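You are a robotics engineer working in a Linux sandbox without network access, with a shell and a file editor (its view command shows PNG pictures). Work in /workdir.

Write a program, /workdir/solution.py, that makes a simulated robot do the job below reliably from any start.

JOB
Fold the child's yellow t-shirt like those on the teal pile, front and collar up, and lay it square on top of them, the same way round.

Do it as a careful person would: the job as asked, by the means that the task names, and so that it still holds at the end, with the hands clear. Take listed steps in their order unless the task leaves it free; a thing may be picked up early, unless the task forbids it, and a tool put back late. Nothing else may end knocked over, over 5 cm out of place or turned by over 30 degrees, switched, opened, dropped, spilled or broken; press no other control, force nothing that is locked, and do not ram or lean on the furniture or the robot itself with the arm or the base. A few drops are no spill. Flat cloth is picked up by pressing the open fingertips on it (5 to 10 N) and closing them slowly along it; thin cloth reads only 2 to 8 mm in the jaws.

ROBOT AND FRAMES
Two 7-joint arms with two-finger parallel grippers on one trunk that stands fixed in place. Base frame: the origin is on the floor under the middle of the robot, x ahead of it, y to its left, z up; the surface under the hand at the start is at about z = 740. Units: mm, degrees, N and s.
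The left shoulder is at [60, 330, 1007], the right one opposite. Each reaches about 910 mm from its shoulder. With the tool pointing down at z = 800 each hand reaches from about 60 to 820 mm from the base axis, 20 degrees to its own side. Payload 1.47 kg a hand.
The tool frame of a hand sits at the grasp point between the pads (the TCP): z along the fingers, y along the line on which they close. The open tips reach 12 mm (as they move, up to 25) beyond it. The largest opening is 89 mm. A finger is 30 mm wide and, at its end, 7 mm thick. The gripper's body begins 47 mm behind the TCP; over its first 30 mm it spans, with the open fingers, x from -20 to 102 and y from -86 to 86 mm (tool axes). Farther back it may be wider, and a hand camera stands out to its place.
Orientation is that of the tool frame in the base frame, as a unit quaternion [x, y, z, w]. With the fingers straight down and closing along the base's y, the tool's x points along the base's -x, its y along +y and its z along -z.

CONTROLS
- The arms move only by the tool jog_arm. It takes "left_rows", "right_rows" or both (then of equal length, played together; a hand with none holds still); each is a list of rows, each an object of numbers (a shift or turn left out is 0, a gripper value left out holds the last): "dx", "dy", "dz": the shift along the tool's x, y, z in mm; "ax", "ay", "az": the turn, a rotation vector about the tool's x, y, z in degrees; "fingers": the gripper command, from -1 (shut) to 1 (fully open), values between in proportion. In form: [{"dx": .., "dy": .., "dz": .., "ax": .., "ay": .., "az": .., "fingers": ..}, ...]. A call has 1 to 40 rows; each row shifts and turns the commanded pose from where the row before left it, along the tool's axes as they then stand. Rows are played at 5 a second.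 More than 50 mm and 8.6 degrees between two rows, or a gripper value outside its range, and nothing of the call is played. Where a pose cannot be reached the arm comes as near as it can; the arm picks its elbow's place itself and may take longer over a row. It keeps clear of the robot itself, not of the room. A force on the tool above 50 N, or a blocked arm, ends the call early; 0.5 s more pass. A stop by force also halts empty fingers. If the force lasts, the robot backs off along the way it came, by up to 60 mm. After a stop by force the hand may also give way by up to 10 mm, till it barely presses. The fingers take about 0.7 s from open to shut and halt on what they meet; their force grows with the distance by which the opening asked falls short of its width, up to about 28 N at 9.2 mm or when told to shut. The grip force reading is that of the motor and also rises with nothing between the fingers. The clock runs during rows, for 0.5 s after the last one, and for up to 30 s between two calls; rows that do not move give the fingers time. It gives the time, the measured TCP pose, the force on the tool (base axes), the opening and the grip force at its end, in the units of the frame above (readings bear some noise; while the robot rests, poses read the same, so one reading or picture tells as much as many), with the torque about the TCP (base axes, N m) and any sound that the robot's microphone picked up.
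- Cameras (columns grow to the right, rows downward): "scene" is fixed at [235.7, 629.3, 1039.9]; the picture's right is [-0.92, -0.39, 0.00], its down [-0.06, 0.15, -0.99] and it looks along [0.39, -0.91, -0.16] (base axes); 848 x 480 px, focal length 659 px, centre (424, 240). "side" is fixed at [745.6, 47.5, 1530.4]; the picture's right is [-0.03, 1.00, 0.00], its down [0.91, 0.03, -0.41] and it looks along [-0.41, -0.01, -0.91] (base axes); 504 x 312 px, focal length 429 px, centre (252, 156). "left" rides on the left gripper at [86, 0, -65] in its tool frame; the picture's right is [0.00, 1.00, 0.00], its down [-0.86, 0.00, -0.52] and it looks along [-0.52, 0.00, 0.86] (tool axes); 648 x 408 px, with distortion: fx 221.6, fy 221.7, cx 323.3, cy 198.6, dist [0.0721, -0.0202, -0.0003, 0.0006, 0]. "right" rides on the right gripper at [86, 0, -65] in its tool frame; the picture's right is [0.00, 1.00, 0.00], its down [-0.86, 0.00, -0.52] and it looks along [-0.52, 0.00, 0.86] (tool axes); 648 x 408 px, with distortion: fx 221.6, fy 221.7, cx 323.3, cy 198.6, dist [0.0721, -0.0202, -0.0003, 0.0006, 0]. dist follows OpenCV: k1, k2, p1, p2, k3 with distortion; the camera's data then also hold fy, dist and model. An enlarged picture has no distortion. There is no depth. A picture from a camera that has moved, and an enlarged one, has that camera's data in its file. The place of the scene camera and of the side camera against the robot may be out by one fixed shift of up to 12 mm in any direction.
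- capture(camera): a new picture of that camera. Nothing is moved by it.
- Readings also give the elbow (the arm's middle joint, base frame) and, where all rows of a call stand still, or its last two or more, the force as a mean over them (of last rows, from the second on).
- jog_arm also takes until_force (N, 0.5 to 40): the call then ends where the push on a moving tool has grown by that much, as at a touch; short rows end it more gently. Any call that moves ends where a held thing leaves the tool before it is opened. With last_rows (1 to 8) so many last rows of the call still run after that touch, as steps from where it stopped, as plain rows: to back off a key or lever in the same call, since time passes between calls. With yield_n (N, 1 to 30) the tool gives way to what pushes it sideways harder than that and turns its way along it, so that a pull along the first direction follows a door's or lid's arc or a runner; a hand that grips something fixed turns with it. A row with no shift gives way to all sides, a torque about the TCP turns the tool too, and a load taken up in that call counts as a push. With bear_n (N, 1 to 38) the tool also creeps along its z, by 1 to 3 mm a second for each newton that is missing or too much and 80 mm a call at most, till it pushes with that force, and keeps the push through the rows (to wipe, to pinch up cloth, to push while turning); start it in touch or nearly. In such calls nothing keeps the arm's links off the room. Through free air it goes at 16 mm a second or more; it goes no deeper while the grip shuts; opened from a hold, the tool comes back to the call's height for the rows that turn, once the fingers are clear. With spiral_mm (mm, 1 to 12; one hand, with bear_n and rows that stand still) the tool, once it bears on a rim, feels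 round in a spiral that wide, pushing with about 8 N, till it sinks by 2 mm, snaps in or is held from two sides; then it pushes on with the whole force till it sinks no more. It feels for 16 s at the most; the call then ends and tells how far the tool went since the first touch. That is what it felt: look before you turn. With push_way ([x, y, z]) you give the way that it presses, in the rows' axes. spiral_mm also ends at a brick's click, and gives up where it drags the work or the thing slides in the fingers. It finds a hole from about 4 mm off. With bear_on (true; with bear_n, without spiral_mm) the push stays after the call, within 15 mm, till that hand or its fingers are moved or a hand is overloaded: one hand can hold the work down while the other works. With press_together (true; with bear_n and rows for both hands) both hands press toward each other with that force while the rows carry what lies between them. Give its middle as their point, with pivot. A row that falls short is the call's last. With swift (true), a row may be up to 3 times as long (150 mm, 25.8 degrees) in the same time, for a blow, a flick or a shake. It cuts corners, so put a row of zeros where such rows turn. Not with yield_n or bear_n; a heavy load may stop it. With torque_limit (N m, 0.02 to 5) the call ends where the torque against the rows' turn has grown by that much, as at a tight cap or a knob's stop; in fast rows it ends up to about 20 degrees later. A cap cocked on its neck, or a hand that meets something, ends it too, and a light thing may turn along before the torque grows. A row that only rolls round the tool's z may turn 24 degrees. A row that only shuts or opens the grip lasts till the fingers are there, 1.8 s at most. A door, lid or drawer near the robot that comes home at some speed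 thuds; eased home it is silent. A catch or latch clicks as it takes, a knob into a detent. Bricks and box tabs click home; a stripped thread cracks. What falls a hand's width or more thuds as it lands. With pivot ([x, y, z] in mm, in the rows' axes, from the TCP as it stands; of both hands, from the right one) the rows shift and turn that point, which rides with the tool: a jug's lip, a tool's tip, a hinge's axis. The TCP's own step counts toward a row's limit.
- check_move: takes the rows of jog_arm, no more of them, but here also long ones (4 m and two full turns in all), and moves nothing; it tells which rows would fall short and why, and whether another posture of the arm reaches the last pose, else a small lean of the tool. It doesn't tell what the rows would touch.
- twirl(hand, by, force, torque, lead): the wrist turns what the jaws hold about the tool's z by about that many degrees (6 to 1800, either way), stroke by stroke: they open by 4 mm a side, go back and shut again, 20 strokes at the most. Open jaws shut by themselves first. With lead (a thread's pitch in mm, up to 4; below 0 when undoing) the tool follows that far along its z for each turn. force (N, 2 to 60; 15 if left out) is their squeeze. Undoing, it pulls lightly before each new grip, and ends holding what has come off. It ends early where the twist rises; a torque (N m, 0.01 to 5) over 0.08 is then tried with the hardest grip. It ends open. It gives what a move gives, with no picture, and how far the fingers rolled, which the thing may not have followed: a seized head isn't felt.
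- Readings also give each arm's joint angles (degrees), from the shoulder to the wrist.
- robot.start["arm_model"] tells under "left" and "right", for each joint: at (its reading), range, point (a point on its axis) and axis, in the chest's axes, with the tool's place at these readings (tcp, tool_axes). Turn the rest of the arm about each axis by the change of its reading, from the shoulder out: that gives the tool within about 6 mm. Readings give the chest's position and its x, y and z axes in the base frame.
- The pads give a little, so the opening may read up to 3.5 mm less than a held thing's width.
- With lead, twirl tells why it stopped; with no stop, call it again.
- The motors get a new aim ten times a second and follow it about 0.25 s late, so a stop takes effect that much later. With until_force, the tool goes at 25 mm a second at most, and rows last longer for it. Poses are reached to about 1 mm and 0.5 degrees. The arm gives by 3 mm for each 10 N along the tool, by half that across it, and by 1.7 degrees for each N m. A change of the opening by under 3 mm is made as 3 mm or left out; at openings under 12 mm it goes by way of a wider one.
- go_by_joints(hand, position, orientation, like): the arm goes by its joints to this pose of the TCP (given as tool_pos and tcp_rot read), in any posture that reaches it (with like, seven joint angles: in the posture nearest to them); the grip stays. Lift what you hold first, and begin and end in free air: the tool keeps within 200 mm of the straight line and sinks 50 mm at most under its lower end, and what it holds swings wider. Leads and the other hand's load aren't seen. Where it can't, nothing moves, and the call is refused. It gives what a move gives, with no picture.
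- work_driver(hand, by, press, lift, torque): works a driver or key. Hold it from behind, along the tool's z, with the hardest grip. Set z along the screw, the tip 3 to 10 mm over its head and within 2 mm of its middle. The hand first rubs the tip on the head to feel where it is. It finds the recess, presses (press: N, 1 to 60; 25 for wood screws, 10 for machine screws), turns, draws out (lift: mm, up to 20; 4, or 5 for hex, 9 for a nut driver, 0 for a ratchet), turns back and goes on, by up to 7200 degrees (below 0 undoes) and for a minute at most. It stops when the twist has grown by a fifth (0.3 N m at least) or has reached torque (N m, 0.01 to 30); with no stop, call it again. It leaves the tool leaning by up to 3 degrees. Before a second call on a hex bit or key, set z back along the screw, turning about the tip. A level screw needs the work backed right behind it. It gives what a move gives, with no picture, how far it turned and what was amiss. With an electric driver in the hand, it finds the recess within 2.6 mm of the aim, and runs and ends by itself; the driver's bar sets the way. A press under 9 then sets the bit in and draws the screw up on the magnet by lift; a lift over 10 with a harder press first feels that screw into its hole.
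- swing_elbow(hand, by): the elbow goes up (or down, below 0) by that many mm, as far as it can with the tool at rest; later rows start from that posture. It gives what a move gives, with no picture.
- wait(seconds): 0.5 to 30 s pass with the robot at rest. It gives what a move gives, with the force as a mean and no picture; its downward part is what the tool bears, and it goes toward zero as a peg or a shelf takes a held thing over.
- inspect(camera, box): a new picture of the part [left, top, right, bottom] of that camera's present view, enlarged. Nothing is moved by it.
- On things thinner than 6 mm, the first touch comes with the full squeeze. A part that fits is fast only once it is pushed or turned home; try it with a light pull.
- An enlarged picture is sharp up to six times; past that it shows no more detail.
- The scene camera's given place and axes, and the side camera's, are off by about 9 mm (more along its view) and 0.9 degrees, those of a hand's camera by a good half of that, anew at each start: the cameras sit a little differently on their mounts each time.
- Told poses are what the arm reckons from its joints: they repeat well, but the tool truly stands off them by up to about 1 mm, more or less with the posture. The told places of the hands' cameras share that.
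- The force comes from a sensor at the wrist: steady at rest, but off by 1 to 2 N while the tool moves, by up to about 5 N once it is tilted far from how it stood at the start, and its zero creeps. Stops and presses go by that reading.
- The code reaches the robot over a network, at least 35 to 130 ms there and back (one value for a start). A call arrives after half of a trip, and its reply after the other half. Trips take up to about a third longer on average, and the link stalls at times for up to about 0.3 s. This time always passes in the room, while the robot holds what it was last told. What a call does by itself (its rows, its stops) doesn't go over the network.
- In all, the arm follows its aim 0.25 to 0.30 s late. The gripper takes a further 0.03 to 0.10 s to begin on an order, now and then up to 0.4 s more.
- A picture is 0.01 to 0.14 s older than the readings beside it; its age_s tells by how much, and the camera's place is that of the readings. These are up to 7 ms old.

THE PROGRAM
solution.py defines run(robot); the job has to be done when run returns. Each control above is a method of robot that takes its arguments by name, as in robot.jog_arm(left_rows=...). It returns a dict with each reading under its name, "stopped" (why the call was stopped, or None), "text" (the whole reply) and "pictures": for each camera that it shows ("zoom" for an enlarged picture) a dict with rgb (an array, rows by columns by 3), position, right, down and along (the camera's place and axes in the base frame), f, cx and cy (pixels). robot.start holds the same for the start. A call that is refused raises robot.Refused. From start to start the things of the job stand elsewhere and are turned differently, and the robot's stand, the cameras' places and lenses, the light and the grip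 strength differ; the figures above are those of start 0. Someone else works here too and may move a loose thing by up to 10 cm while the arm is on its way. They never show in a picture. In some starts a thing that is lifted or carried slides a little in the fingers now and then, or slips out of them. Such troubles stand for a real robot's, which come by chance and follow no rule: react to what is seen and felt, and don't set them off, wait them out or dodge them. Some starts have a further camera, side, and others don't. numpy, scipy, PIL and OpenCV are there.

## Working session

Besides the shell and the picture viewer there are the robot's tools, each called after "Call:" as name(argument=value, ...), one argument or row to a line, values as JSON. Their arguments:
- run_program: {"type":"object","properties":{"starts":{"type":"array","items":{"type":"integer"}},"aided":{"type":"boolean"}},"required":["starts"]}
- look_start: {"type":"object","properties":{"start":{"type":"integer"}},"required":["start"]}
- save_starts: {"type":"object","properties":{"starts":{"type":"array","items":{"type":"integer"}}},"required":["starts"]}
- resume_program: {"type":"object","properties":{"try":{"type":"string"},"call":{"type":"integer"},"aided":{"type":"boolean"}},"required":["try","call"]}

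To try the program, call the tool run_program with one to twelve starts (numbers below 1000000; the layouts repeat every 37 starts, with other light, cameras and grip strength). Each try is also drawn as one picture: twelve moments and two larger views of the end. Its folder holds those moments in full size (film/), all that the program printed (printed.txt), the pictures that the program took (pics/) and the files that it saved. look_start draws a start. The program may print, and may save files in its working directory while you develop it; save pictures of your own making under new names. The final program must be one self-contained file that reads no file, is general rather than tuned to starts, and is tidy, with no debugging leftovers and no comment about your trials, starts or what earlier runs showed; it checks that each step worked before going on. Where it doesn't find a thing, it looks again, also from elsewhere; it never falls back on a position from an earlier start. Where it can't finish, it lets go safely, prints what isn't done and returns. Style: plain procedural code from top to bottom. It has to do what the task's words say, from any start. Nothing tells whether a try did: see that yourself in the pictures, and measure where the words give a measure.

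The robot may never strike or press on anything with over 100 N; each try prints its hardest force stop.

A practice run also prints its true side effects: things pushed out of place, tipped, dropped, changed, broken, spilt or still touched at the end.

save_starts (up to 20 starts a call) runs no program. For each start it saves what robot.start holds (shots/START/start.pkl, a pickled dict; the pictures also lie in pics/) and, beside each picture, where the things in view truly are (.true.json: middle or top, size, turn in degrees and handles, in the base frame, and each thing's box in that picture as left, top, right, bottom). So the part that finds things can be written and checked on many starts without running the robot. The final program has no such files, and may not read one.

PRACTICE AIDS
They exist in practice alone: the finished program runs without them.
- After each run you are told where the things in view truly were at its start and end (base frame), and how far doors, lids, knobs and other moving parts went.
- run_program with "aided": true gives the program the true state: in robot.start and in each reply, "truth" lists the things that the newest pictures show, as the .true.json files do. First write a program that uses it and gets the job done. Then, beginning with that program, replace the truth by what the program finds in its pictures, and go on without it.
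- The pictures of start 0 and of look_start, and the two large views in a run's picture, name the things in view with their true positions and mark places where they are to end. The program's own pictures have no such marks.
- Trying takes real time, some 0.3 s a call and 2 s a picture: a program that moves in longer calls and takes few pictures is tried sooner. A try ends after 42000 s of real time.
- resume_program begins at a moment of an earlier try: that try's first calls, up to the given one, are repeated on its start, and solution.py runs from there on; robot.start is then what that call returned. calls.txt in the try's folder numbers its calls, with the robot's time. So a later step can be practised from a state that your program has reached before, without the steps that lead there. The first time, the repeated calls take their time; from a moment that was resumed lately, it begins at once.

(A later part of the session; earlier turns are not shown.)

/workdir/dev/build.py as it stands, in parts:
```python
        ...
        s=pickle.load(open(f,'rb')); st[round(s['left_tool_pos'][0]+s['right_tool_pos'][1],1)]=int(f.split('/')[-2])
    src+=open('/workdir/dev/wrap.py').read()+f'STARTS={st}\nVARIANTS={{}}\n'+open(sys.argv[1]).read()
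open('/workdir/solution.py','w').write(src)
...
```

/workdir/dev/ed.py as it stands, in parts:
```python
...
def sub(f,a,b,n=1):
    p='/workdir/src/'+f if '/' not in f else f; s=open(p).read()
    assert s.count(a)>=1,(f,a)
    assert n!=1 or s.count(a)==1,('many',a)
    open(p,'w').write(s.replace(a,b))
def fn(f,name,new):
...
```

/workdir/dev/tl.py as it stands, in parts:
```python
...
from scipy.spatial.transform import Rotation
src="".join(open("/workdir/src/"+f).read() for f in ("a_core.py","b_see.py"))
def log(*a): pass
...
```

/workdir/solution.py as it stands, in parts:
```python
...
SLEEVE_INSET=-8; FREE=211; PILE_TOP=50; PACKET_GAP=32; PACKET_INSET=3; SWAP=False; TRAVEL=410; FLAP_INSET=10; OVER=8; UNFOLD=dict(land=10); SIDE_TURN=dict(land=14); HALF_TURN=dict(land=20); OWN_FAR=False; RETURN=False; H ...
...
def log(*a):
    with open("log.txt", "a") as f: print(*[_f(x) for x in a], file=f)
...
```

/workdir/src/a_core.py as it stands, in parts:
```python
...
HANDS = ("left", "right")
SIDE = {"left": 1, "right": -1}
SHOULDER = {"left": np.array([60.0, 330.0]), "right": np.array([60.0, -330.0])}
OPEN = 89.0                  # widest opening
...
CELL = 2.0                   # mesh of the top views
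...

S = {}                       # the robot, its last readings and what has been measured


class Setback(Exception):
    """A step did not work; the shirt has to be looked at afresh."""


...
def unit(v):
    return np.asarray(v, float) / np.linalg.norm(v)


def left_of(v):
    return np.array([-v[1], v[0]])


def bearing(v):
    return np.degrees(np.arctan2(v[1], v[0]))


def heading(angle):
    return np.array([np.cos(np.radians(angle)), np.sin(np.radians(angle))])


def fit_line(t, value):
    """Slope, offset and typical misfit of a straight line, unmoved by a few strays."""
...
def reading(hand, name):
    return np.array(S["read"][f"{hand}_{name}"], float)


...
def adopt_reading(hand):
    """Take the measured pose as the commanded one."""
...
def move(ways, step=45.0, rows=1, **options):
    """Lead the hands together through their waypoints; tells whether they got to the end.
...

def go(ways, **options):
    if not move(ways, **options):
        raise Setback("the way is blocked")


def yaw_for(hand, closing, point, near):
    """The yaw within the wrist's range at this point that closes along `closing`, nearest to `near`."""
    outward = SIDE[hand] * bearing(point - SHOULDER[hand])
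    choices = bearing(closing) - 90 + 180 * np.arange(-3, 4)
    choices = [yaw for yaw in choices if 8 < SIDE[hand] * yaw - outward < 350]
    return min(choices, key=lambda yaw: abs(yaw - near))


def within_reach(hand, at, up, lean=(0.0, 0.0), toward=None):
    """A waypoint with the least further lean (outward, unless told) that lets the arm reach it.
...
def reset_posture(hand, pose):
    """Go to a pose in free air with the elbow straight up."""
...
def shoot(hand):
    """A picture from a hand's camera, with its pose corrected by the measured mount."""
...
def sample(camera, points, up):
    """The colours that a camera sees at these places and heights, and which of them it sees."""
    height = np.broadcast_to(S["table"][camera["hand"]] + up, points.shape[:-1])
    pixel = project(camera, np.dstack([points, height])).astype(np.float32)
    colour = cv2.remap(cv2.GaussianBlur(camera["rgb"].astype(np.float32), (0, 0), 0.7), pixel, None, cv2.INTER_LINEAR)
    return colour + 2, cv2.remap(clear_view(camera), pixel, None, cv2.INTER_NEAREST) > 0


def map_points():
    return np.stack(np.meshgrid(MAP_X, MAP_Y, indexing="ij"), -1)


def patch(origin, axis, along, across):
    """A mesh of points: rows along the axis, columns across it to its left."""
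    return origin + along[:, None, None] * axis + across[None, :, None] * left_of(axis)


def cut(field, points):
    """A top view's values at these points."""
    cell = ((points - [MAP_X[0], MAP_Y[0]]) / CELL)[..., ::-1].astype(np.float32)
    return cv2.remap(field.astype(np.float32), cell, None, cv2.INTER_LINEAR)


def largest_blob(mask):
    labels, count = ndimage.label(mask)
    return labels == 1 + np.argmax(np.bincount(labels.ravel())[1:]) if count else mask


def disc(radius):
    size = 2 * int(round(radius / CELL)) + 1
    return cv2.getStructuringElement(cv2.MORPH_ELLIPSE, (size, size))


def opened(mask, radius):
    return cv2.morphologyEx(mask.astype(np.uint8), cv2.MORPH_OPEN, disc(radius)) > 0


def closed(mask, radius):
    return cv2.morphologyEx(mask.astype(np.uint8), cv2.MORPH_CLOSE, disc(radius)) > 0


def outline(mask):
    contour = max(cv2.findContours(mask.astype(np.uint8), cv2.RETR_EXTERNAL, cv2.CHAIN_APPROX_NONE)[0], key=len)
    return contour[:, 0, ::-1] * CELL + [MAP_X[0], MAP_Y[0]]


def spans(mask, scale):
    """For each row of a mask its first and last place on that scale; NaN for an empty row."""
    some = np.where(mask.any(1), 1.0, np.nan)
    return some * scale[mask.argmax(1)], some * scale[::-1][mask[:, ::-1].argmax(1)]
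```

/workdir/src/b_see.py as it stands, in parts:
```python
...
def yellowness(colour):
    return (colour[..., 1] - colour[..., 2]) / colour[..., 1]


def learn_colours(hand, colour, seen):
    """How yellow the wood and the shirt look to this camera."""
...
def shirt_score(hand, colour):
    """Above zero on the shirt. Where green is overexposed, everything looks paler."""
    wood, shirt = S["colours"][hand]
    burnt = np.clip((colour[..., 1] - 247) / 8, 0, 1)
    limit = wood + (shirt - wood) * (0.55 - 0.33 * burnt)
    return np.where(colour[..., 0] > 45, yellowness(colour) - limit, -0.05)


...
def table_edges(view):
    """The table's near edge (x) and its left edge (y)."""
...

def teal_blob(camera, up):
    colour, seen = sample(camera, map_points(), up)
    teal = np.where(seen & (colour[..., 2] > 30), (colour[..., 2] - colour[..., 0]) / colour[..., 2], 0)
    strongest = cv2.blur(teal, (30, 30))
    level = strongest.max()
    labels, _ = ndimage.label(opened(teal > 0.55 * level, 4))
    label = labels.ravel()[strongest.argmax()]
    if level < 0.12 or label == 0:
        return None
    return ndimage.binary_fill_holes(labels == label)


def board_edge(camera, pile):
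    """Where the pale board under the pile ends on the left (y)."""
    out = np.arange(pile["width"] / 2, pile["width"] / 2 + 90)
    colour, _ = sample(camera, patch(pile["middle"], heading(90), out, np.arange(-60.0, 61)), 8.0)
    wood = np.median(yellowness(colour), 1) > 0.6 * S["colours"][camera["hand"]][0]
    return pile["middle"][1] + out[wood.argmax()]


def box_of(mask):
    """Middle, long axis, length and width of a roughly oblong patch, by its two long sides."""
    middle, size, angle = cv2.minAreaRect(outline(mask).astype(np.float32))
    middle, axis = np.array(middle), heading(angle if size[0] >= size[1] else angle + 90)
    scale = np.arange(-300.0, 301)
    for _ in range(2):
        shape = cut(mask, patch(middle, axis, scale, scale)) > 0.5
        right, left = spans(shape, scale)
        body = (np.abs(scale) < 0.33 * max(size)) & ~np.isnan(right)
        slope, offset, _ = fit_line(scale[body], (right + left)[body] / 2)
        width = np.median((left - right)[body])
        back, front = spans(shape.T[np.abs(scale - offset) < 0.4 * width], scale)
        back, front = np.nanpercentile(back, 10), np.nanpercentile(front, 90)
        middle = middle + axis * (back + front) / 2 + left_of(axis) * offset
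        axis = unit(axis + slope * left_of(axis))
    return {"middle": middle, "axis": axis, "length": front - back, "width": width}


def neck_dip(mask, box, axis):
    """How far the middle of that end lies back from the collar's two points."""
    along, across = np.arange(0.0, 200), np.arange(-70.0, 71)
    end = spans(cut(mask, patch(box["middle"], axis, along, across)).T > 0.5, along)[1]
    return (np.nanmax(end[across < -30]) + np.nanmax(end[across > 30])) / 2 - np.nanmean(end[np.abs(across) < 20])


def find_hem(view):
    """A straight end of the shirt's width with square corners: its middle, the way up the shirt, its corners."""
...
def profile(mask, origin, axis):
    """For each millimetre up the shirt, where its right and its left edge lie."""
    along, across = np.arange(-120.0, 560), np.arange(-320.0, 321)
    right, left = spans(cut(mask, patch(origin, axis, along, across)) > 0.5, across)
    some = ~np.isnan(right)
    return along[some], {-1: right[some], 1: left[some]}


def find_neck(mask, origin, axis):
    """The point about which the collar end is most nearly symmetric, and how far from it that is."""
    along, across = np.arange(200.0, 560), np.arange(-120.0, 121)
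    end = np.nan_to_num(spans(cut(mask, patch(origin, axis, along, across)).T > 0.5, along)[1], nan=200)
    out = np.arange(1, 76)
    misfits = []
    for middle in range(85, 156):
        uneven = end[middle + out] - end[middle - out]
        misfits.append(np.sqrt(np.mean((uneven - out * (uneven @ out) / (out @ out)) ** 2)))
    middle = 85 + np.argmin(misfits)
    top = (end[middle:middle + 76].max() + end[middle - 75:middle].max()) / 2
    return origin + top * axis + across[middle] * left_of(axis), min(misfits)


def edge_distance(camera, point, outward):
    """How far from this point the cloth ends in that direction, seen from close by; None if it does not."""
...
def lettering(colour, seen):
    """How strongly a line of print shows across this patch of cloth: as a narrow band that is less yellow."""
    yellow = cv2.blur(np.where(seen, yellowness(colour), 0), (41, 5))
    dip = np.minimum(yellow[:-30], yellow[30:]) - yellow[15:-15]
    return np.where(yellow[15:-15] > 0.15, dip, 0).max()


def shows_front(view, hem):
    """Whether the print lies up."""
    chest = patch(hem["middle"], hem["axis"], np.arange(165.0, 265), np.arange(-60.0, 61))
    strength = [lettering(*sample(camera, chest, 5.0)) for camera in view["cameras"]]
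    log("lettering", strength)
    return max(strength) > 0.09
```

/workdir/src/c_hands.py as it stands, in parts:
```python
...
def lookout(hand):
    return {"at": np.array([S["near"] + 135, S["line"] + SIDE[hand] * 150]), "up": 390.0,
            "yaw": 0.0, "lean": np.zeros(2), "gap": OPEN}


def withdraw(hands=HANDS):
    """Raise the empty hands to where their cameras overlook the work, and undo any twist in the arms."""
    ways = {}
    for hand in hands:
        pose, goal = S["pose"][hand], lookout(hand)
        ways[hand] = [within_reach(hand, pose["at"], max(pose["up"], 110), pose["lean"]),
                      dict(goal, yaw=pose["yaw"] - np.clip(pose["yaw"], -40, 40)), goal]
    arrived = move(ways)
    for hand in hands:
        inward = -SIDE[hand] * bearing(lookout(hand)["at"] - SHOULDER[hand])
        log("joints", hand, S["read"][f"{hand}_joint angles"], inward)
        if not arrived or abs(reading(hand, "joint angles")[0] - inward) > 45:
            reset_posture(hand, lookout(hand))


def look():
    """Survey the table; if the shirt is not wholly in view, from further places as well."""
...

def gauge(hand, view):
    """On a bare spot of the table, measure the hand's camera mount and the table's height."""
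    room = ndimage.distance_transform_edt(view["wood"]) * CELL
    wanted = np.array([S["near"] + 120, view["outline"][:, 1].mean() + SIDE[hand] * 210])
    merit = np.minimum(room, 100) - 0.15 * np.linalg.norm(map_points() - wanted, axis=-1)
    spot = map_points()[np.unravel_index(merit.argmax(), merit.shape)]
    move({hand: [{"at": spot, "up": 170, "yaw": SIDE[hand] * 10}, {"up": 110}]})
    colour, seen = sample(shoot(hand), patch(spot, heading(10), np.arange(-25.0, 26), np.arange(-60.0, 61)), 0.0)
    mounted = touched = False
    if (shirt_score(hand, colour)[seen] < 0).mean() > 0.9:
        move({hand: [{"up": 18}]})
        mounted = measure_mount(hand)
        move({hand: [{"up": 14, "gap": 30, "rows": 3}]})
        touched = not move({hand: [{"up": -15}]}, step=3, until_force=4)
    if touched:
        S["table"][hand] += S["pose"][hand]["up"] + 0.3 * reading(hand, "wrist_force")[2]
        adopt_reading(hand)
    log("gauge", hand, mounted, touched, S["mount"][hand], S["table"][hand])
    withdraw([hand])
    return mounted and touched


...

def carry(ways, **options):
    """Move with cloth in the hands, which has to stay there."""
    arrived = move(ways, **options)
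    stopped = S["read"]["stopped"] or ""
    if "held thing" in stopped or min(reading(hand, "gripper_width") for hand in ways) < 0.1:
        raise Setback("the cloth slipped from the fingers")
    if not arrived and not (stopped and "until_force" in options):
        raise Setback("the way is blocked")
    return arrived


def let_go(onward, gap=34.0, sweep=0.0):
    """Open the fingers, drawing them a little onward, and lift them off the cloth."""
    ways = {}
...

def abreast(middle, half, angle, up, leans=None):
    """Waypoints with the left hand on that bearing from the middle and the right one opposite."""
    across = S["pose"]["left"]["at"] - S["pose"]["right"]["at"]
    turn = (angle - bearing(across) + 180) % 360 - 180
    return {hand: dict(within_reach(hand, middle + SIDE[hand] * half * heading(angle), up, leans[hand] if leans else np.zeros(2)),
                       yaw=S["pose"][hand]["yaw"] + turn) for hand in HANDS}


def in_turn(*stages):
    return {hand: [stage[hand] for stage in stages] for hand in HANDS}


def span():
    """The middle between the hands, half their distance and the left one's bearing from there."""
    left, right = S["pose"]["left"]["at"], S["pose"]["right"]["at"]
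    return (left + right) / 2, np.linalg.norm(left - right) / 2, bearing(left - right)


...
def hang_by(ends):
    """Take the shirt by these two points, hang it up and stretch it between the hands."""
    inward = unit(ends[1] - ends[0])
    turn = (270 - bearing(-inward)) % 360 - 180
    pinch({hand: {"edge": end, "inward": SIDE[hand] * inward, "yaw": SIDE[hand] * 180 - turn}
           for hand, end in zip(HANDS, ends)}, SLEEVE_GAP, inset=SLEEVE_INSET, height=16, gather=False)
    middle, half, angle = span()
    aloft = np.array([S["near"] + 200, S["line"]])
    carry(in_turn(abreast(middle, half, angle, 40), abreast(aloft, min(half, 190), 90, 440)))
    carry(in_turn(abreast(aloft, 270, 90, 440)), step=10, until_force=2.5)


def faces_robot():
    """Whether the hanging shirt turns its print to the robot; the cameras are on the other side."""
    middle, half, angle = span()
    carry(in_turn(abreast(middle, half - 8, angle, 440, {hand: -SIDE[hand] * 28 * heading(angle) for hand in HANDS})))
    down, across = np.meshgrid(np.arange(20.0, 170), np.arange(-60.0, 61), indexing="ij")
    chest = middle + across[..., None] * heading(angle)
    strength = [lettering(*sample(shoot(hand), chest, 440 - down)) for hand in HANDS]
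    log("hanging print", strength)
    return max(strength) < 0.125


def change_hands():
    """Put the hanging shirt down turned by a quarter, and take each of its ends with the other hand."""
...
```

```bash
cd /workdir && cp -r src src_v3 && cat > /tmp/ed1.py <<'E'
import sys;sys.path.insert(0,'/workdir/dev')
from ed import *
sub('a_core.py','''S = {}                       # the robot, its last readings and what has been measured


class Setback(Exception):
    """A step did not work; the shirt has to be looked at afresh."""
''','''SHIRT_LENGTH = 420.0         # from hem to collar
SLEEVE_REACH = 235.0         # from the shirt's middle to a sleeve's tip
BOARD = np.array([270.0, 230.0])      # the board under the pile, along x and y
PILE_TOP = 50.0

S = {}                       # the robot, its last readings and what has been measured


class Setback(Exception):
    """A move or a grip did not work; the step can be tried again."""


class Spoilt(Exception):
    """The shirt does not lie as this step needs it; the folding has to begin anew."""
''')
fn('a_core.py','go','''
def go(ways, **options):
    """Move empty hands to where they have to get. Cloth that they brush past may stop them once."""
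    if not move(ways, **options) and not ("held thing" in str(S["read"]["stopped"]) and move(ways, **options)):
        raise Setback("the way is blocked")
''')
fn('b_see.py','survey','''
def shirt_shape(yellow):
    """The largest yellow patch, with its print filled in; None if there is none."""
    cloth = largest_blob(closed(opened(yellow, 3), 12))
    return ndimage.binary_fill_holes(cloth) if cloth.sum() * CELL ** 2 > 6000 and opened(cloth, 14).any() else None


def survey(cameras):
    """One top view from several pictures: the shirt's outline and the bare table."""
    points = map_points()
    score, wood = np.full(points.shape[:2], np.inf), np.zeros(points.shape[:2], bool)
    for camera in cameras:
        colour, seen = sample(camera, points, 4.0)
        learn_colours(camera["hand"], colour, seen)
        own = shirt_score(camera["hand"], colour)
        score = np.where(seen, np.minimum(score, own), score)
        level, yellow = S["colours"][camera["hand"]][0], yellowness(colour)
        bright = np.median(colour[..., 0][seen & (np.abs(yellow - level) < 0.05)])
        wood |= seen & (yellow > 0.66 * level) & (own < 0) & (colour[..., 0] > 0.55 * bright)
    unseen = np.isinf(score)
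    cloth = shirt_shape((score > 0) & ~unseen)
    if cloth is None:
        return None
    return {"cloth": cloth, "outline": outline(cloth), "wood": opened(wood & ~cloth, 4), "cameras": cameras,
            "cut off": (ndimage.binary_dilation(cloth, disc(4)) & unseen).sum() > 12}
''')
fn('b_see.py','teal_blob','')
fn('b_see.py','board_edge','')
fn('b_see.py','find_neck','''
def centre_line(view, hem):
    """The middle of the hem, the way from there to the collar, and the body's width."""
    along, edges = profile(view["cloth"], hem["middle"], hem["axis"])
    body = (along > 40) & (along < 230)
    slope, offset, _ = fit_line(along[body], (edges[1] + edges[-1])[body] / 2)
    across = left_of(hem["axis"])
    return hem["middle"] + offset * across, unit(hem["axis"] + slope * across), np.median((edges[1] - edges[-1])[body])


def rumple(view, origin, axis):
    """How far collar, shoulders and sleeves are from lying open and even; 1 is the limit."""
    along, across = np.arange(200.0, 560), np.array([-110.0, -55, 55, 110])
    ends = np.nan_to_num(spans(cut(view["cloth"], patch(origin, axis, along, across)).T > 0.5, along)[1])
    along, edges = profile(view["cloth"], origin, axis)
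    return max(abs(ends[0] - ends[3]) / 24, abs(ends[1] - ends[2]) / 19, (SHIRT_LENGTH - along[-1]) / 22,
               (SLEEVE_REACH - min(edges[1].max(), -edges[-1].min())) / 70)


def ends_to_take(view, hem, tried):
    """The sleeves' tips if they show, else the points farthest apart, but not the pair just tried."""
    cloth = largest_blob(opened(view["cloth"], 12))
    if hem is not None:
        along, edges = profile(cloth, hem["middle"], hem["axis"])
        tips = {side: np.argmax(side * edges[side] + 0.1 * along) for side in edges}
        if min(side * edges[side][i] for side, i in tips.items()) > hem["width"] / 2 + 25 and not tried:
            return [hem["middle"] + along[i] * hem["axis"] + edges[side][i] * left_of(hem["axis"])
                    for side, i in tips.items()]
    points = outline(cloth)
    if tried:
        points = cv2.approxPolyDP(cv2.convexHull(points.astype(np.float32)), 20, True)[:, 0].astype(float)
    apart = np.linalg.norm(points[:, None] - points, axis=-1)
    if tried:
        old = np.linalg.norm(points[:, None] - np.array(tried), axis=-1).min(1) < 90
        apart[np.ix_(old, old)] *= 0.3
    return list(points[list(np.unravel_index(apart.argmax(), apart.shape))])
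''')
fn('b_see.py','box_of','''
def box_of(mask):
    """The oblong that fits a patch, with its axis away from the robot, and how well the patch fills it."""
    middle, size, angle = cv2.minAreaRect(outline(mask).astype(np.float32))
    middle, axis = np.array(middle), heading((angle + 45) % 90 - 45)
    scale = np.arange(-300.0, 301)
    for _ in range(2):
        shape = cut(mask, patch(middle, axis, scale, scale)) > 0.5
        right, left = spans(shape, scale)
        body = (np.abs(scale) < 0.33 * max(size)) & ~np.isnan(right)
        slope, offset, _ = fit_line(scale[body], (right + left)[body] / 2)
        width = np.median((left - right)[body])
        back, front = spans(shape.T[np.abs(scale - offset) <= 0.4 * width], scale)
        back, front = np.nanpercentile(back, 10), np.nanpercentile(front, 90)
        middle = middle + axis * (back + front) / 2 + left_of(axis) * offset
        axis = unit(axis + np.clip(slope, -0.3, 0.3) * left_of(axis))
    return {"middle": middle, "axis": axis, "length": front - back, "width": width,
            "sticks out": np.abs((outline(mask) - middle) @ left_of(axis)).max() - width / 2,
            "filled": mask.sum() * CELL ** 2 / (width * (front - back)), "neck": neck_dip(mask, middle, axis)}
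''')
fn('b_see.py','neck_dip','''
def neck_dip(mask, middle, axis):
    """How far the middle of the far end lies back from the collar's two points."""
    along, across = np.arange(0.0, 260), np.arange(-70.0, 71)
    end = np.nan_to_num(spans(cut(mask, patch(middle, axis, along, across)).T > 0.5, along)[1])
    return (end[across < -30].max() + end[across > 30].max()) / 2 - end[np.abs(across) < 20].mean()


def teal_cloth(camera, place):
    """What a picture shows of the teal shirts round this place, and how strong their colour is."""
    colour, seen = sample(camera, map_points(), PILE_TOP - 6)
    seen &= (colour[..., 2] > 30) & (np.linalg.norm(map_points() - place, axis=-1) < 330)
    teal = np.where(seen, (colour[..., 2] - colour[..., 0]) / colour[..., 2], 0)
    level = S.get("teal") or cv2.blur(teal, (30, 30)).max()
    return opened(teal > 0.55 * level, 4), level


def pile_in(camera, place):
    """The pile's top shirt; None if nothing of its colour and size shows."""
    teal, level = teal_cloth(camera, place)
    teal = ndimage.binary_fill_holes(largest_blob(teal))
    if level < 0.12 or not 25000 < teal.sum() * CELL ** 2 < 60000:
        return None
    S["teal"] = level
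    return box_of(teal)


def packet_in(camera, place):
    """The folded shirt, on the table or on the pile, with the middle of its print; None if it does not show."""
    loaded = np.linalg.norm(place - S["pile"]["middle"]) < 150
    colour, seen = sample(camera, map_points(), 16 + loaded * (PILE_TOP - 2))
    yellow = (shirt_score(camera["hand"], colour) > 0) & seen
    cloth = shirt_shape(yellow)
    if cloth is None:
        return None
    printed = map_points()[opened(cloth & ~yellow, 3)]
    return dict(box_of(cloth), loaded=loaded, outline=outline(cloth), camera=camera,
                print=np.median(printed, 0) if len(printed) * CELL ** 2 > 1200 else None)


def flaw_of(packet, slack):
    """What keeps the folded shirt from being like those on the pile; None if it is."""
    width, length = S["size"]
    if abs(packet["width"] - width) > 16 * slack or abs(packet["length"] - length - 9 * (not packet["loaded"])) > 16 * slack:
        return "it is not of the pile's size"
    if packet["sticks out"] > 12 * slack or packet["filled"] < 1 - 0.11 * slack:
        return "it is not square"
    if packet["print"] is None or (packet["print"] - packet["middle"]) @ packet["axis"] > 0:
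        return "its front and collar do not lie as on the pile"
    if abs((packet["print"] - packet["middle"]) @ left_of(packet["axis"])) > 14 * slack:
        return "its collar is not in the middle"
    return None


def pile_under(packet):
    """The middle of the pile under the shirt: as last seen, unless it shows elsewhere."""
    pile = S["pile"]
    middle, teal = pile["middle"], map_points()[opened(teal_cloth(packet["camera"], packet["middle"])[0], 6)]
    for way, size in ((pile["axis"], pile["length"]), (left_of(pile["axis"]), pile["width"])):
        for out in (way, -way):
            if len(teal) > 100 and np.percentile(teal @ out, 98) > (packet["outline"] @ out).max() + 14:
                middle = middle + (np.percentile(teal @ out, 98) - size / 2 - middle @ out) * out
    return middle
''')
sub('b_see.py','''    strength = [lettering(*sample(camera, chest, 5.0)) for camera in view["cameras"]]
    log("lettering", strength)
    return max(strength) > 0.09''','''    return max(lettering(*sample(camera, chest, 5.0)) for camera in view["cameras"]) > 0.09
''')

# ---- hands
sub('c_hands.py','''        log("joints", hand, S["read"][f"{hand}_joint angles"], inward)
''','')
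sub('c_hands.py','''    log("gauge", hand, mounted, touched, S["mount"][hand], S["table"][hand])
''','')
sub('c_hands.py','''def gauge(hand, view):''','''def from_above(find, places):
    """What `find` makes of a picture from straight above it, looking over these places in turn."""
    for place in places:
        for _ in range(3):
            over = within_reach("right", place - [0, 50], 330, np.array([0.0, 20.0]))
            move({"right": [dict(over, yaw=-90, gap=OPEN)]})
            found = find(shoot("right"), place)
            if found is None:
                break
            if np.linalg.norm(found["middle"] - place) < 50:
                return found
            place = found["middle"]
    raise Setback("nothing like it is in view")


def find_pile():
    last = [S["pile"]["middle"]] if "pile" in S else []
    S["pile"] = from_above(pile_in, last + [np.array([S["near"] + 230, y]) for y in (-480, -250, -20)])
    return S["pile"]


def find_packet():
    """The folded shirt as seen from straight above."""
    seen = look()["outline"]
    return from_above(packet_in, [(seen.min(0) + seen.max(0)) / 2, S["pile"]["middle"]])


def gauge(hand, view):''')
fn('c_hands.py','prepare','''
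def prepare():
    """Bring the arms into a known posture, gauge both hands, measure the pile and choose where to work."""
    for hand in HANDS:
        reset_posture(hand, lookout(hand))
    view = look()
    S["near"], left_edge = table_edges(view)
    for hand in HANDS:
        if not gauge(hand, view) and not gauge(hand, look()):
            print(f"The {hand} hand could not be gauged; going on with its nominal figures.")
    pile = find_pile()
    S["size"] = (pile["width"] + 8, pile["length"] + 7)
    S["line"] = max(min(0.0, left_edge - 250), pile["middle"][1] + 400)
    if pile["neck"] < 3:
        print("The collars on the pile do not seem to point away from the robot.")
    return True
''')
fn('c_hands.py','pinch','''
def pinch(grips, gap, inset, height=10.0, gather=True, outlined=True):
    """Pinch up the cloth's edge; a hand that closes on nothing tries once more, a little farther in.

    A grip gives a point on the edge, the way inward, the wished yaw and perhaps a lean. Where the
    edge is outlined against the table, its place is checked from close by before it is taken.
    With `gather` the inner finger stands still, so that the cloth is not drawn outward.
    """
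    ways, places, hover = {}, {}, height + 55
    for hand, grip in grips.items():
        place = places[hand] = grip["edge"] + (gap / 2 + inset) * grip["inward"]
        yaw, lean = yaw_for(hand, grip["inward"], place, grip["yaw"]), grip.get("lean", np.zeros(2))
        crosses = len(grips) > 1 and SIDE[hand] * place[1] < -60
        before = (np.array([place[0], 0.0]), hover + 10) if crosses else (place, max(150, hover))
        ways[hand] = [{"yaw": yaw - np.clip(yaw - S["pose"][hand]["yaw"], -40, 40), "lean": np.zeros(2)},
                      dict(within_reach(hand, *before, lean), yaw=yaw, gap=gap), within_reach(hand, place, hover, lean)]
    for deeper in (0, 7):
        if not move(ways):
            raise Setback("the edge is out of reach")
        for hand, grip in grips.items():
            camera = shoot(hand)
            for outward, wanted in [(-grip["inward"], gap / 2 + inset + deeper)] * outlined + grip.get("beside", []):
                distance = edge_distance(camera, places[hand], outward)
                if distance is None or abs(distance - wanted) > 25 + deeper:
                    raise Setback("the edge is not where it was seen")
                places[hand] = places[hand] + (distance - wanted) * outward
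            sideways = abs(unit(places[hand] - SHOULDER[hand]) @ grip["inward"]) < 0.75
            low = within_reach(hand, places[hand], height, grip.get("lean", np.zeros(2)),
                               left_of(grip["inward"]) if sideways else None)
            ways[hand] = [dict(low, up=low["up"] + 10), low]
            S["refuges"][hand] = [dict(low, up=min(low["up"], 20))]
        if not move(ways):
            raise Setback("something is in the way of the fingers")
        if height > 40:
            move({hand: [{"up": 15}] for hand in grips}, step=5, until_force=5)
        sinking = 5 + int(max(S["pose"][hand]["up"] for hand in grips) / 4)
        move({hand: [{"rows": sinking}, {"at": places[hand] + gather * gap / 2 * grip["inward"], "gap": 0, "rows": 6},
                     {"rows": 2}] for hand, grip in grips.items()}, bear_n=7)
        grips = {hand: grip for hand, grip in grips.items() if reading(hand, "gripper_width") < 1.0}
        if not grips:
            return
        ways = {hand: [dict(ways[hand][0], up=ways[hand][0]["up"] + 45), {"gap": gap, "rows": 3}] for hand in grips}
    raise Setback("the fingers closed on nothing")
''')
fn('c_hands.py','carry','''
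def carry(ways, **options):
    """Move with cloth in the hands, which has to stay there."""
    for hand, way in ways.items():
        if way[-1].get("up", np.inf) < 75:
            S["refuges"][hand].append(way[-1])
    arrived = move(ways, **options)
    stopped = S["read"]["stopped"] or ""
    if "held thing" in stopped or any(S["pose"][hand]["gap"] < 1 and not holds(hand) for hand in ways):
        raise Setback("the cloth slipped from the fingers")
    if not arrived and not (stopped and "until_force" in options):
        raise Setback("the way is blocked")
''')
sub('c_hands.py','''def carry(ways''','''def holds(hand):
    return S["pose"][hand]["gap"] < 1 and reading(hand, "gripper_width") > 0.3


def carry(ways''')
sub('c_hands.py','''def abreast(''','''def set_down():
    """Clear the empty hands away and lay what is still held where it came from or was to go, whichever is nearer."""
    holding = [hand for hand in HANDS if holds(hand)]
    for hand in HANDS:
        if hand not in holding:
            if S["pose"][hand]["gap"] < 1:
                let_go({hand: np.zeros(2)})
            withdraw([hand])
    if holding:
        ways, ends = {}, {}
        for hand in holding:
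            pose = S["pose"][hand]
            end = ends[hand] = min(S["refuges"][hand], key=lambda place: np.linalg.norm(place["at"] - pose["at"]))
            over = end["up"] + min(40, np.linalg.norm(end["at"] - pose["at"]))
            ways[hand] = [{"up": max(pose["up"], over)}, dict(end, up=over)]
        move(ways, step=25)
        move({hand: [{"up": ends[hand]["up"]}] for hand in holding}, step=5, until_force=5)
        let_go({hand: np.zeros(2) for hand in holding})
        withdraw(holding)


def see_through(step, tries, *arguments):
    """Repeat a step until it finds, on a fresh look, that its work is done."""
    S["setbacks"] = 0
    for _ in range(tries):
        try:
            if step(*arguments):
                return
            S["setbacks"] = 0
        except (Setback, S["robot"].Refused) as setback:
            print(f"Setback in {step.__name__}: {setback}.")
            S["setbacks"] += 1
            set_down()
    raise Spoilt(f"{step.__name__} did not succeed")


def abreast(''')
sub('c_hands.py','''SLEEVE_GAP, inset=SLEEVE_INSET,''','''gap=30, inset=-8,''')
sub('c_hands.py','''    strength = [lettering(*sample(shoot(hand), chest, 440 - down)) for hand in HANDS]
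    log("hanging print", strength)
    return max(strength) < 0.125''','''    return max(lettering(*sample(shoot(hand), chest, 440 - down)) for hand in HANDS) < 0.125''')
fn('c_hands.py','spread','''
def spread(ends):
    """Stretch the shirt between these two points and draw it out over the table, on its front."""
    hang_by(sorted(ends, key=lambda point: -point[1]))
    if span()[1] > SLEEVE_REACH - 20 and not faces_robot():
        change_hands()
    half, end = span()[1] - 5, np.array([S["near"] + 40, S["line"]])
    path = ((400, 400), (410, 335), (230, 185), (28, 30), (0, 7))
    carry(in_turn(*[abreast(end + [x, 0], half, 90, up) for x, up in path]), step=40)
    S["tried"] = [S["pose"][hand]["at"] for hand in HANDS]
    let_go({hand: SIDE[hand] * heading(90) for hand in HANDS})


def unfold_collar(hem):
    """Raise the hem till the shoulders, which lie doubled over the back, fall open, and draw the shirt out flat."""
    corners = sorted(hem["corners"], key=lambda corner: -corner[1])
    across = unit(corners[0] - corners[1])
    pinch({hand: {"edge": corner - 18 * SIDE[hand] * across, "inward": hem["axis"], "yaw": SIDE[hand] * 180,
                  "beside": [(SIDE[hand] * across, 18)]} for hand, corner in zip(HANDS, corners)}, gap=28, inset=-4)
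    middle, half, angle = span()
    to_fold = (hem["length"] - 20) * hem["axis"]
    path = ((0.05, 60), (0.35, 217), (0.9, 310), (1.09, 310))
    carry(in_turn(*[abreast(middle + share * to_fold, half, angle, up) for share, up in path]), step=30)
    top, end = span()[0], np.array([max(S["near"] + 415, 655), S["line"]])
    path = ((0.25, 270), (0.55, 155), (0.85, 30), (1, 7))
    carry(in_turn(*[abreast(top + share * (end - top), half, 90, up) for share, up in path]), step=35)
    let_go({hand: heading(0) for hand in HANDS})


def fetch(view, goal):
    """Lift the shirt by its middle with one hand and put it down at the goal."""
    depth = ndimage.distance_transform_edt(view["cloth"])
    middle = map_points()[np.unravel_index(depth.argmax(), depth.shape)]
    hand = "left" if middle[1] > 60 else "right"
    pinch({hand: {"edge": middle - [0, 20], "inward": heading(90), "yaw": 0}},
          gap=40, inset=0, height=120, gather=False, outlined=False)
    carry({hand: [within_reach(hand, middle, 380), within_reach(hand, goal + [40, 0], 330),
                  within_reach(hand, goal, 60)]}, step=30)
    let_go({hand: np.zeros(2)}, gap=50)


def flatten():
    """One step toward the shirt lying flat on its front with its hem away from the robot."""
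    view = look()
    hem, tried = find_hem(view), S.pop("tried", None)
    facing = hem is not None and hem["axis"][0] < -0.85 and not shows_front(view, hem)
    if facing and hem["length"] > SHIRT_LENGTH - 35:
        origin, axis, _ = S["frame"] = centre_line(view, hem)
        in_place = axis[0] < -0.98 and abs(origin[1] - S["line"]) < 70 and 425 < origin[0] - S["near"] < 520
        if in_place and rumple(view, origin, axis) < 1 + 0.25 * max(S["spreads"] - 1, 0):
            return True
    if S["setbacks"] >= 2:
        S["setbacks"] = 0
        fetch(view, np.array([S["near"] + 270, S["line"]]))
    elif facing and hem["length"] <= SHIRT_LENGTH - 35 and S["lifts"] < 2:
        unfold_collar(hem)
        S["lifts"] += 1
    else:
        spread(ends_to_take(view, hem, tried if hem is None else None))
        S["spreads"], S["lifts"] = S["spreads"] + 1, 0
    return False
''')
sub('b_see.py',''' + 25 and not tried:''',''' + 25:''')
E
python /tmp/ed1.py && cat > src/d_fold.py <<'E'


# ---------------------------------------------------------------- folding

def arch(hand, point, inward, land, rise, lean, toward, clear=0.0, count=6):
    """Waypoints that turn what the hand holds over the line through that point."""
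    start = S["pose"][hand]["at"]
    radius = max((point - start) @ inward, 15)
    return [within_reach(hand, start + radius * (1 - np.cos(angle)) * inward,
                         (rise * radius + clear) * np.sin(angle) + land * min(1, angle + 0.3), lean, toward)
            for angle in np.linspace(0, np.pi, count + 1)[1:]]


def side_by_side(places, inward):
    """Grips for hands that work close together: cameras outward and wrists leaning apart."""
    places = sorted(places, key=lambda place: -place[1])
    across = left_of(inward) * np.sign(inward[0])
    return {hand: {"edge": place, "inward": inward, "yaw": SIDE[hand] * 270, "lean": -SIDE[hand] * 12 * across}
            for hand, place in zip(HANDS, places)}


def fold_side(side):
    """Fold onto the back whatever of that side, its sleeve or its hem's corner, lies beyond the fold's line.

    The hand of that side takes the sleeve. It waits halfway till the other arm, which reaches across
    to the hem's corner, is out of its way.
    """
    origin, axis, body = S["frame"]
    along, edges = profile(opened(look()["cloth"], 14), origin, axis)
    if len(along) < SHIRT_LENGTH - 50:
        raise Spoilt("the shirt is bunched up")
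    outward, reach, from_hem = side * left_of(axis), side * edges[side], along - along[0]
    if side == 1:
        line = side * np.median(edges[-side][40:230]) + (body + S["size"][0]) / 2 + 9
    else:
        line = side * np.median(edges[-side][130:360]) + S["size"][0] + 4
    sleeve = np.argmax(np.where(along > along[-1] - 190, reach + 0.1 * along, -np.inf))
    corner = np.argmax(reach > np.median(reach[(from_hem > 20) & (from_hem < 80)]) - 20) + 20
    own, other = HANDS if outward[1] > 0 else HANDS[::-1]
    leans = {own: -15 * axis, other: np.zeros(2)}
    grips = {hand: {"edge": origin + along[i] * axis + reach[i] * outward, "inward": -outward, "yaw": 0,
                    "lean": leans[hand]} for hand, i in ((own, sleeve), (other, corner)) if reach[i] > line + 14}
    if not grips:
        return True
    pinch(grips, gap=26, inset=SIDE_INSET)
    ways = {hand: arch(hand, origin + line * outward, -outward, 18, 0.7, leans[hand], axis,
                       clear=10 * (hand == other), count=5 if hand == other else 8) for hand in grips}
    if other in grips:
        carry({hand: way[:5] for hand, way in ways.items()}, step=25)
        let_go({other: -outward})
        move({other: [within_reach(other, np.array([S["near"] + 330, S["line"] + SIDE[other] * 230]), 150)]})
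    if own in grips:
        carry({own: ways[own][5 * (other in grips):]}, step=35)
        let_go({own: -outward}, sweep=25)
    return False


def fold_in_half():
    """Lay the collar end of the strip over its hem end."""
    view = look()
    strip = box_of(view["cloth"])
    if strip["length"] < SHIRT_LENGTH - 60:
        return True
    if abs(strip["width"] + 7 - S["size"][0]) > 25 or strip["sticks out"] > 25 or strip["axis"][0] < 0.95:
        raise Spoilt("the sides are not folded straight")
    axis = -strip["axis"]
    hem = strip["middle"] - axis * strip["length"] / 2
    along, shoulders = np.arange(200.0, 500), []
    for side in (1, -1):
        start = hem + side * (strip["width"] / 2 - 20) * left_of(axis)
        inside = cut(view["cloth"], patch(start, axis, along, np.zeros(1)))[:, 0] > 0.5
        shoulders.append(start + (along * inside).max() * axis)
    grips = side_by_side(shoulders, -axis)
    pinch(grips, gap=36, inset=0, height=18)
    line = hem + (strip["length"] - S["size"][1] - 26) * axis
    carry({hand: arch(hand, line, -axis, 20, 0.55, grips[hand]["lean"], axis) for hand in HANDS}, step=25)
    let_go({hand: -axis for hand in HANDS}, sweep=45)
    return False


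# ---------------------------------------------------------------- the pile

def slide_pile(k, goal, loaded=False):
    """Push the pile's board along x (k = 0) or y (k = 1) to that place, with the sides of the right fingers."""
    if loaded:
        S["pile"]["middle"] = from_above(packet_in, [S["pile"]["middle"], S["home"]])["middle"]
    else:
        find_pile()
    middle = S["pile"]["middle"]
    distance, way = abs(goal - middle[k]), np.sign(goal - middle[k]) * np.eye(2)[k]
    if distance < 20:
        return True
    S.setdefault("home", middle)
    start = middle - way * (BOARD[k] / 2 + 15)
    go({"left": [{"at": np.array([S["near"] + 100, 480])}]})
    go({"right": [{"up": 200}, {"at": start - 28 * way, "yaw": -(-bearing(way) % 360), "gap": 46, "lean": np.zeros(2)},
                  {"up": 110}]})
    go({"right": [{"up": 2}]}, step=5, until_force=6)
    go({"right": [{"at": start + distance * way}]}, step=18)
    S["pile"]["middle"] = middle + distance * way
    go({"right": [{"at": start + (distance - 20) * way, "up": 8}]})
    go({"right": [{"up": 200}]})
    return False


def draw_onto_pile(packet):
    """Take the folded shirt by its fold and draw it over the pile's far edge until it lies on top.

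    If it already lies partly on the pile, it is first lifted clear and lowered beyond that edge.
    """
    pile, axis = S["pile"], packet["axis"]
    fold = packet["middle"] - axis * packet["length"] / 2
    edge = pile["middle"] + pile["axis"] * pile["length"] / 2
    beside = (fold - edge) @ pile["axis"] > 30
    grips = side_by_side([fold + side * (packet["width"] / 2 - 26) * left_of(axis) for side in (1, -1)], axis)
    withdraw()
    pinch(grips, gap=32, inset=3, height=30 if beside else PILE_TOP + 50, outlined=beside)
    leans = {hand: grips[hand]["lean"] for hand in HANDS}
    middle, half, angle = span()
    if beside:
        stages, path = [abreast(middle - 12 * axis, half, angle, PILE_TOP + 5, leans)], [(25, 90)]
    else:
        stages, path = [abreast(middle + 70 * axis, half, angle, PILE_TOP + 190, leans)], [(75, 240), (35, 170)]
    end = 23 - pile["length"]
    path += [(-50, 135), (end + 75, 125), (end + 28, 78), (end + 6, 38), (end, 12)]
    stages += [abreast(edge + x * pile["axis"], half, bearing(pile["axis"]) + 90, PILE_TOP + up, leans) for x, up in path]
    carry(in_turn(*stages), step=16)
    let_go({hand: -pile["axis"] for hand in HANDS}, gap=36)
    move({hand: [within_reach(hand, S["pose"][hand]["at"] + [0, SIDE[hand] * 40], 220, S["pose"][hand]["lean"])]
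          for hand in HANDS})


def lay_on_pile(slack):
    """One step toward the folded shirt lying square on the pile, which is brought to where both hands reach it."""
    packet = find_packet()
    flaw = flaw_of(packet, 1.4 if packet["loaded"] else slack)
    if flaw:
        raise Spoilt(flaw)
    fold = packet["middle"] - packet["axis"] * packet["length"] / 2
    if packet["loaded"]:
        pile = S["pile"]
        pile["middle"] = pile_under(packet)
        turn = bearing(packet["axis"]) - bearing(pile["axis"])
        if np.abs(packet["middle"] - pile["middle"]).max() < 17 and abs(turn) < 7:
            return True
    elif fold[0] < S["pile"]["middle"][0] + BOARD[0] / 2 and abs(fold[1] - S["pile"]["middle"][1]) < BOARD[1]:
        pass
    elif abs(fold[1] - find_pile()["middle"][1]) > 50:
        goal = fold[0] - 28 - BOARD[0] / 2
        if goal < S["near"] + 55:
            raise Spoilt("there is no room for the pile in front of it")
        if goal < S["pile"]["middle"][0]:
            see_through(slide_pile, 4, 0, goal)
        see_through(slide_pile, 4, 1, fold[1])
        return False
    draw_onto_pile(packet)
    return False


def clear_pile():
    """Take the shirt off the pile and out of the way of its board."""
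    view = look()
    if view["outline"][:, 0].min() > S["pile"]["middle"][0] + BOARD[0] / 2 + 60:
        return True
    fetch(view, np.array([S["near"] + 500, S["line"]]))
    return False


def put_pile_back(loaded):
    if "home" in S:
        withdraw()
        if not loaded:
            see_through(clear_pile, 4)
        for k in (0, 1):
            see_through(slide_pile, 4, k, S["home"][k], loaded)
        del S["home"]


# ---------------------------------------------------------------- the job

def fold_and_stack(slack):
    """One go at the whole job; tells whether the shirt then lies on the pile."""
    S.update(spreads=0, lifts=0)
    try:
        see_through(flatten, 14)
        see_through(fold_side, 4, 1)
        see_through(fold_side, 4, -1)
        see_through(fold_in_half, 4)
        see_through(lay_on_pile, 6, slack)
    except Spoilt as reason:
        print(f"The shirt has to be spread again: {reason}.")
        return False
    return True


def run(robot):
    S.update(robot=robot, read=dict(robot.start), table={}, mount={}, pose={}, colours={}, refuges={},
             near=240.0, line=0.0)
    for hand in HANDS:
        S["table"][hand], S["mount"][hand], S["pose"][hand] = 740.0, (np.zeros(3), np.zeros(3)), lookout(hand)
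        adopt_reading(hand)
    stacked = False
    try:
        see_through(prepare, 3)
        for slack in (1.0, 1.2, 1.4, 1.4):
            stacked = fold_and_stack(slack)
            put_pile_back(stacked)
            if stacked:
                break
    except Spoilt as reason:
        print(f"Giving up: {reason}.")
    set_down()
    print("The shirt lies folded on the pile." if stacked else "Not done: the shirt does not lie folded on the pile.")
    if "home" in S:
        print("Not done: the pile is not back in its place.")
E
python -m pyflakes src/*.py 2>/dev/null | head -3; python dev/build.py; python -m pyflakes solution.py; grep -n "log(" solution.py
```

```text
python3.13: No module named pyflakes
```

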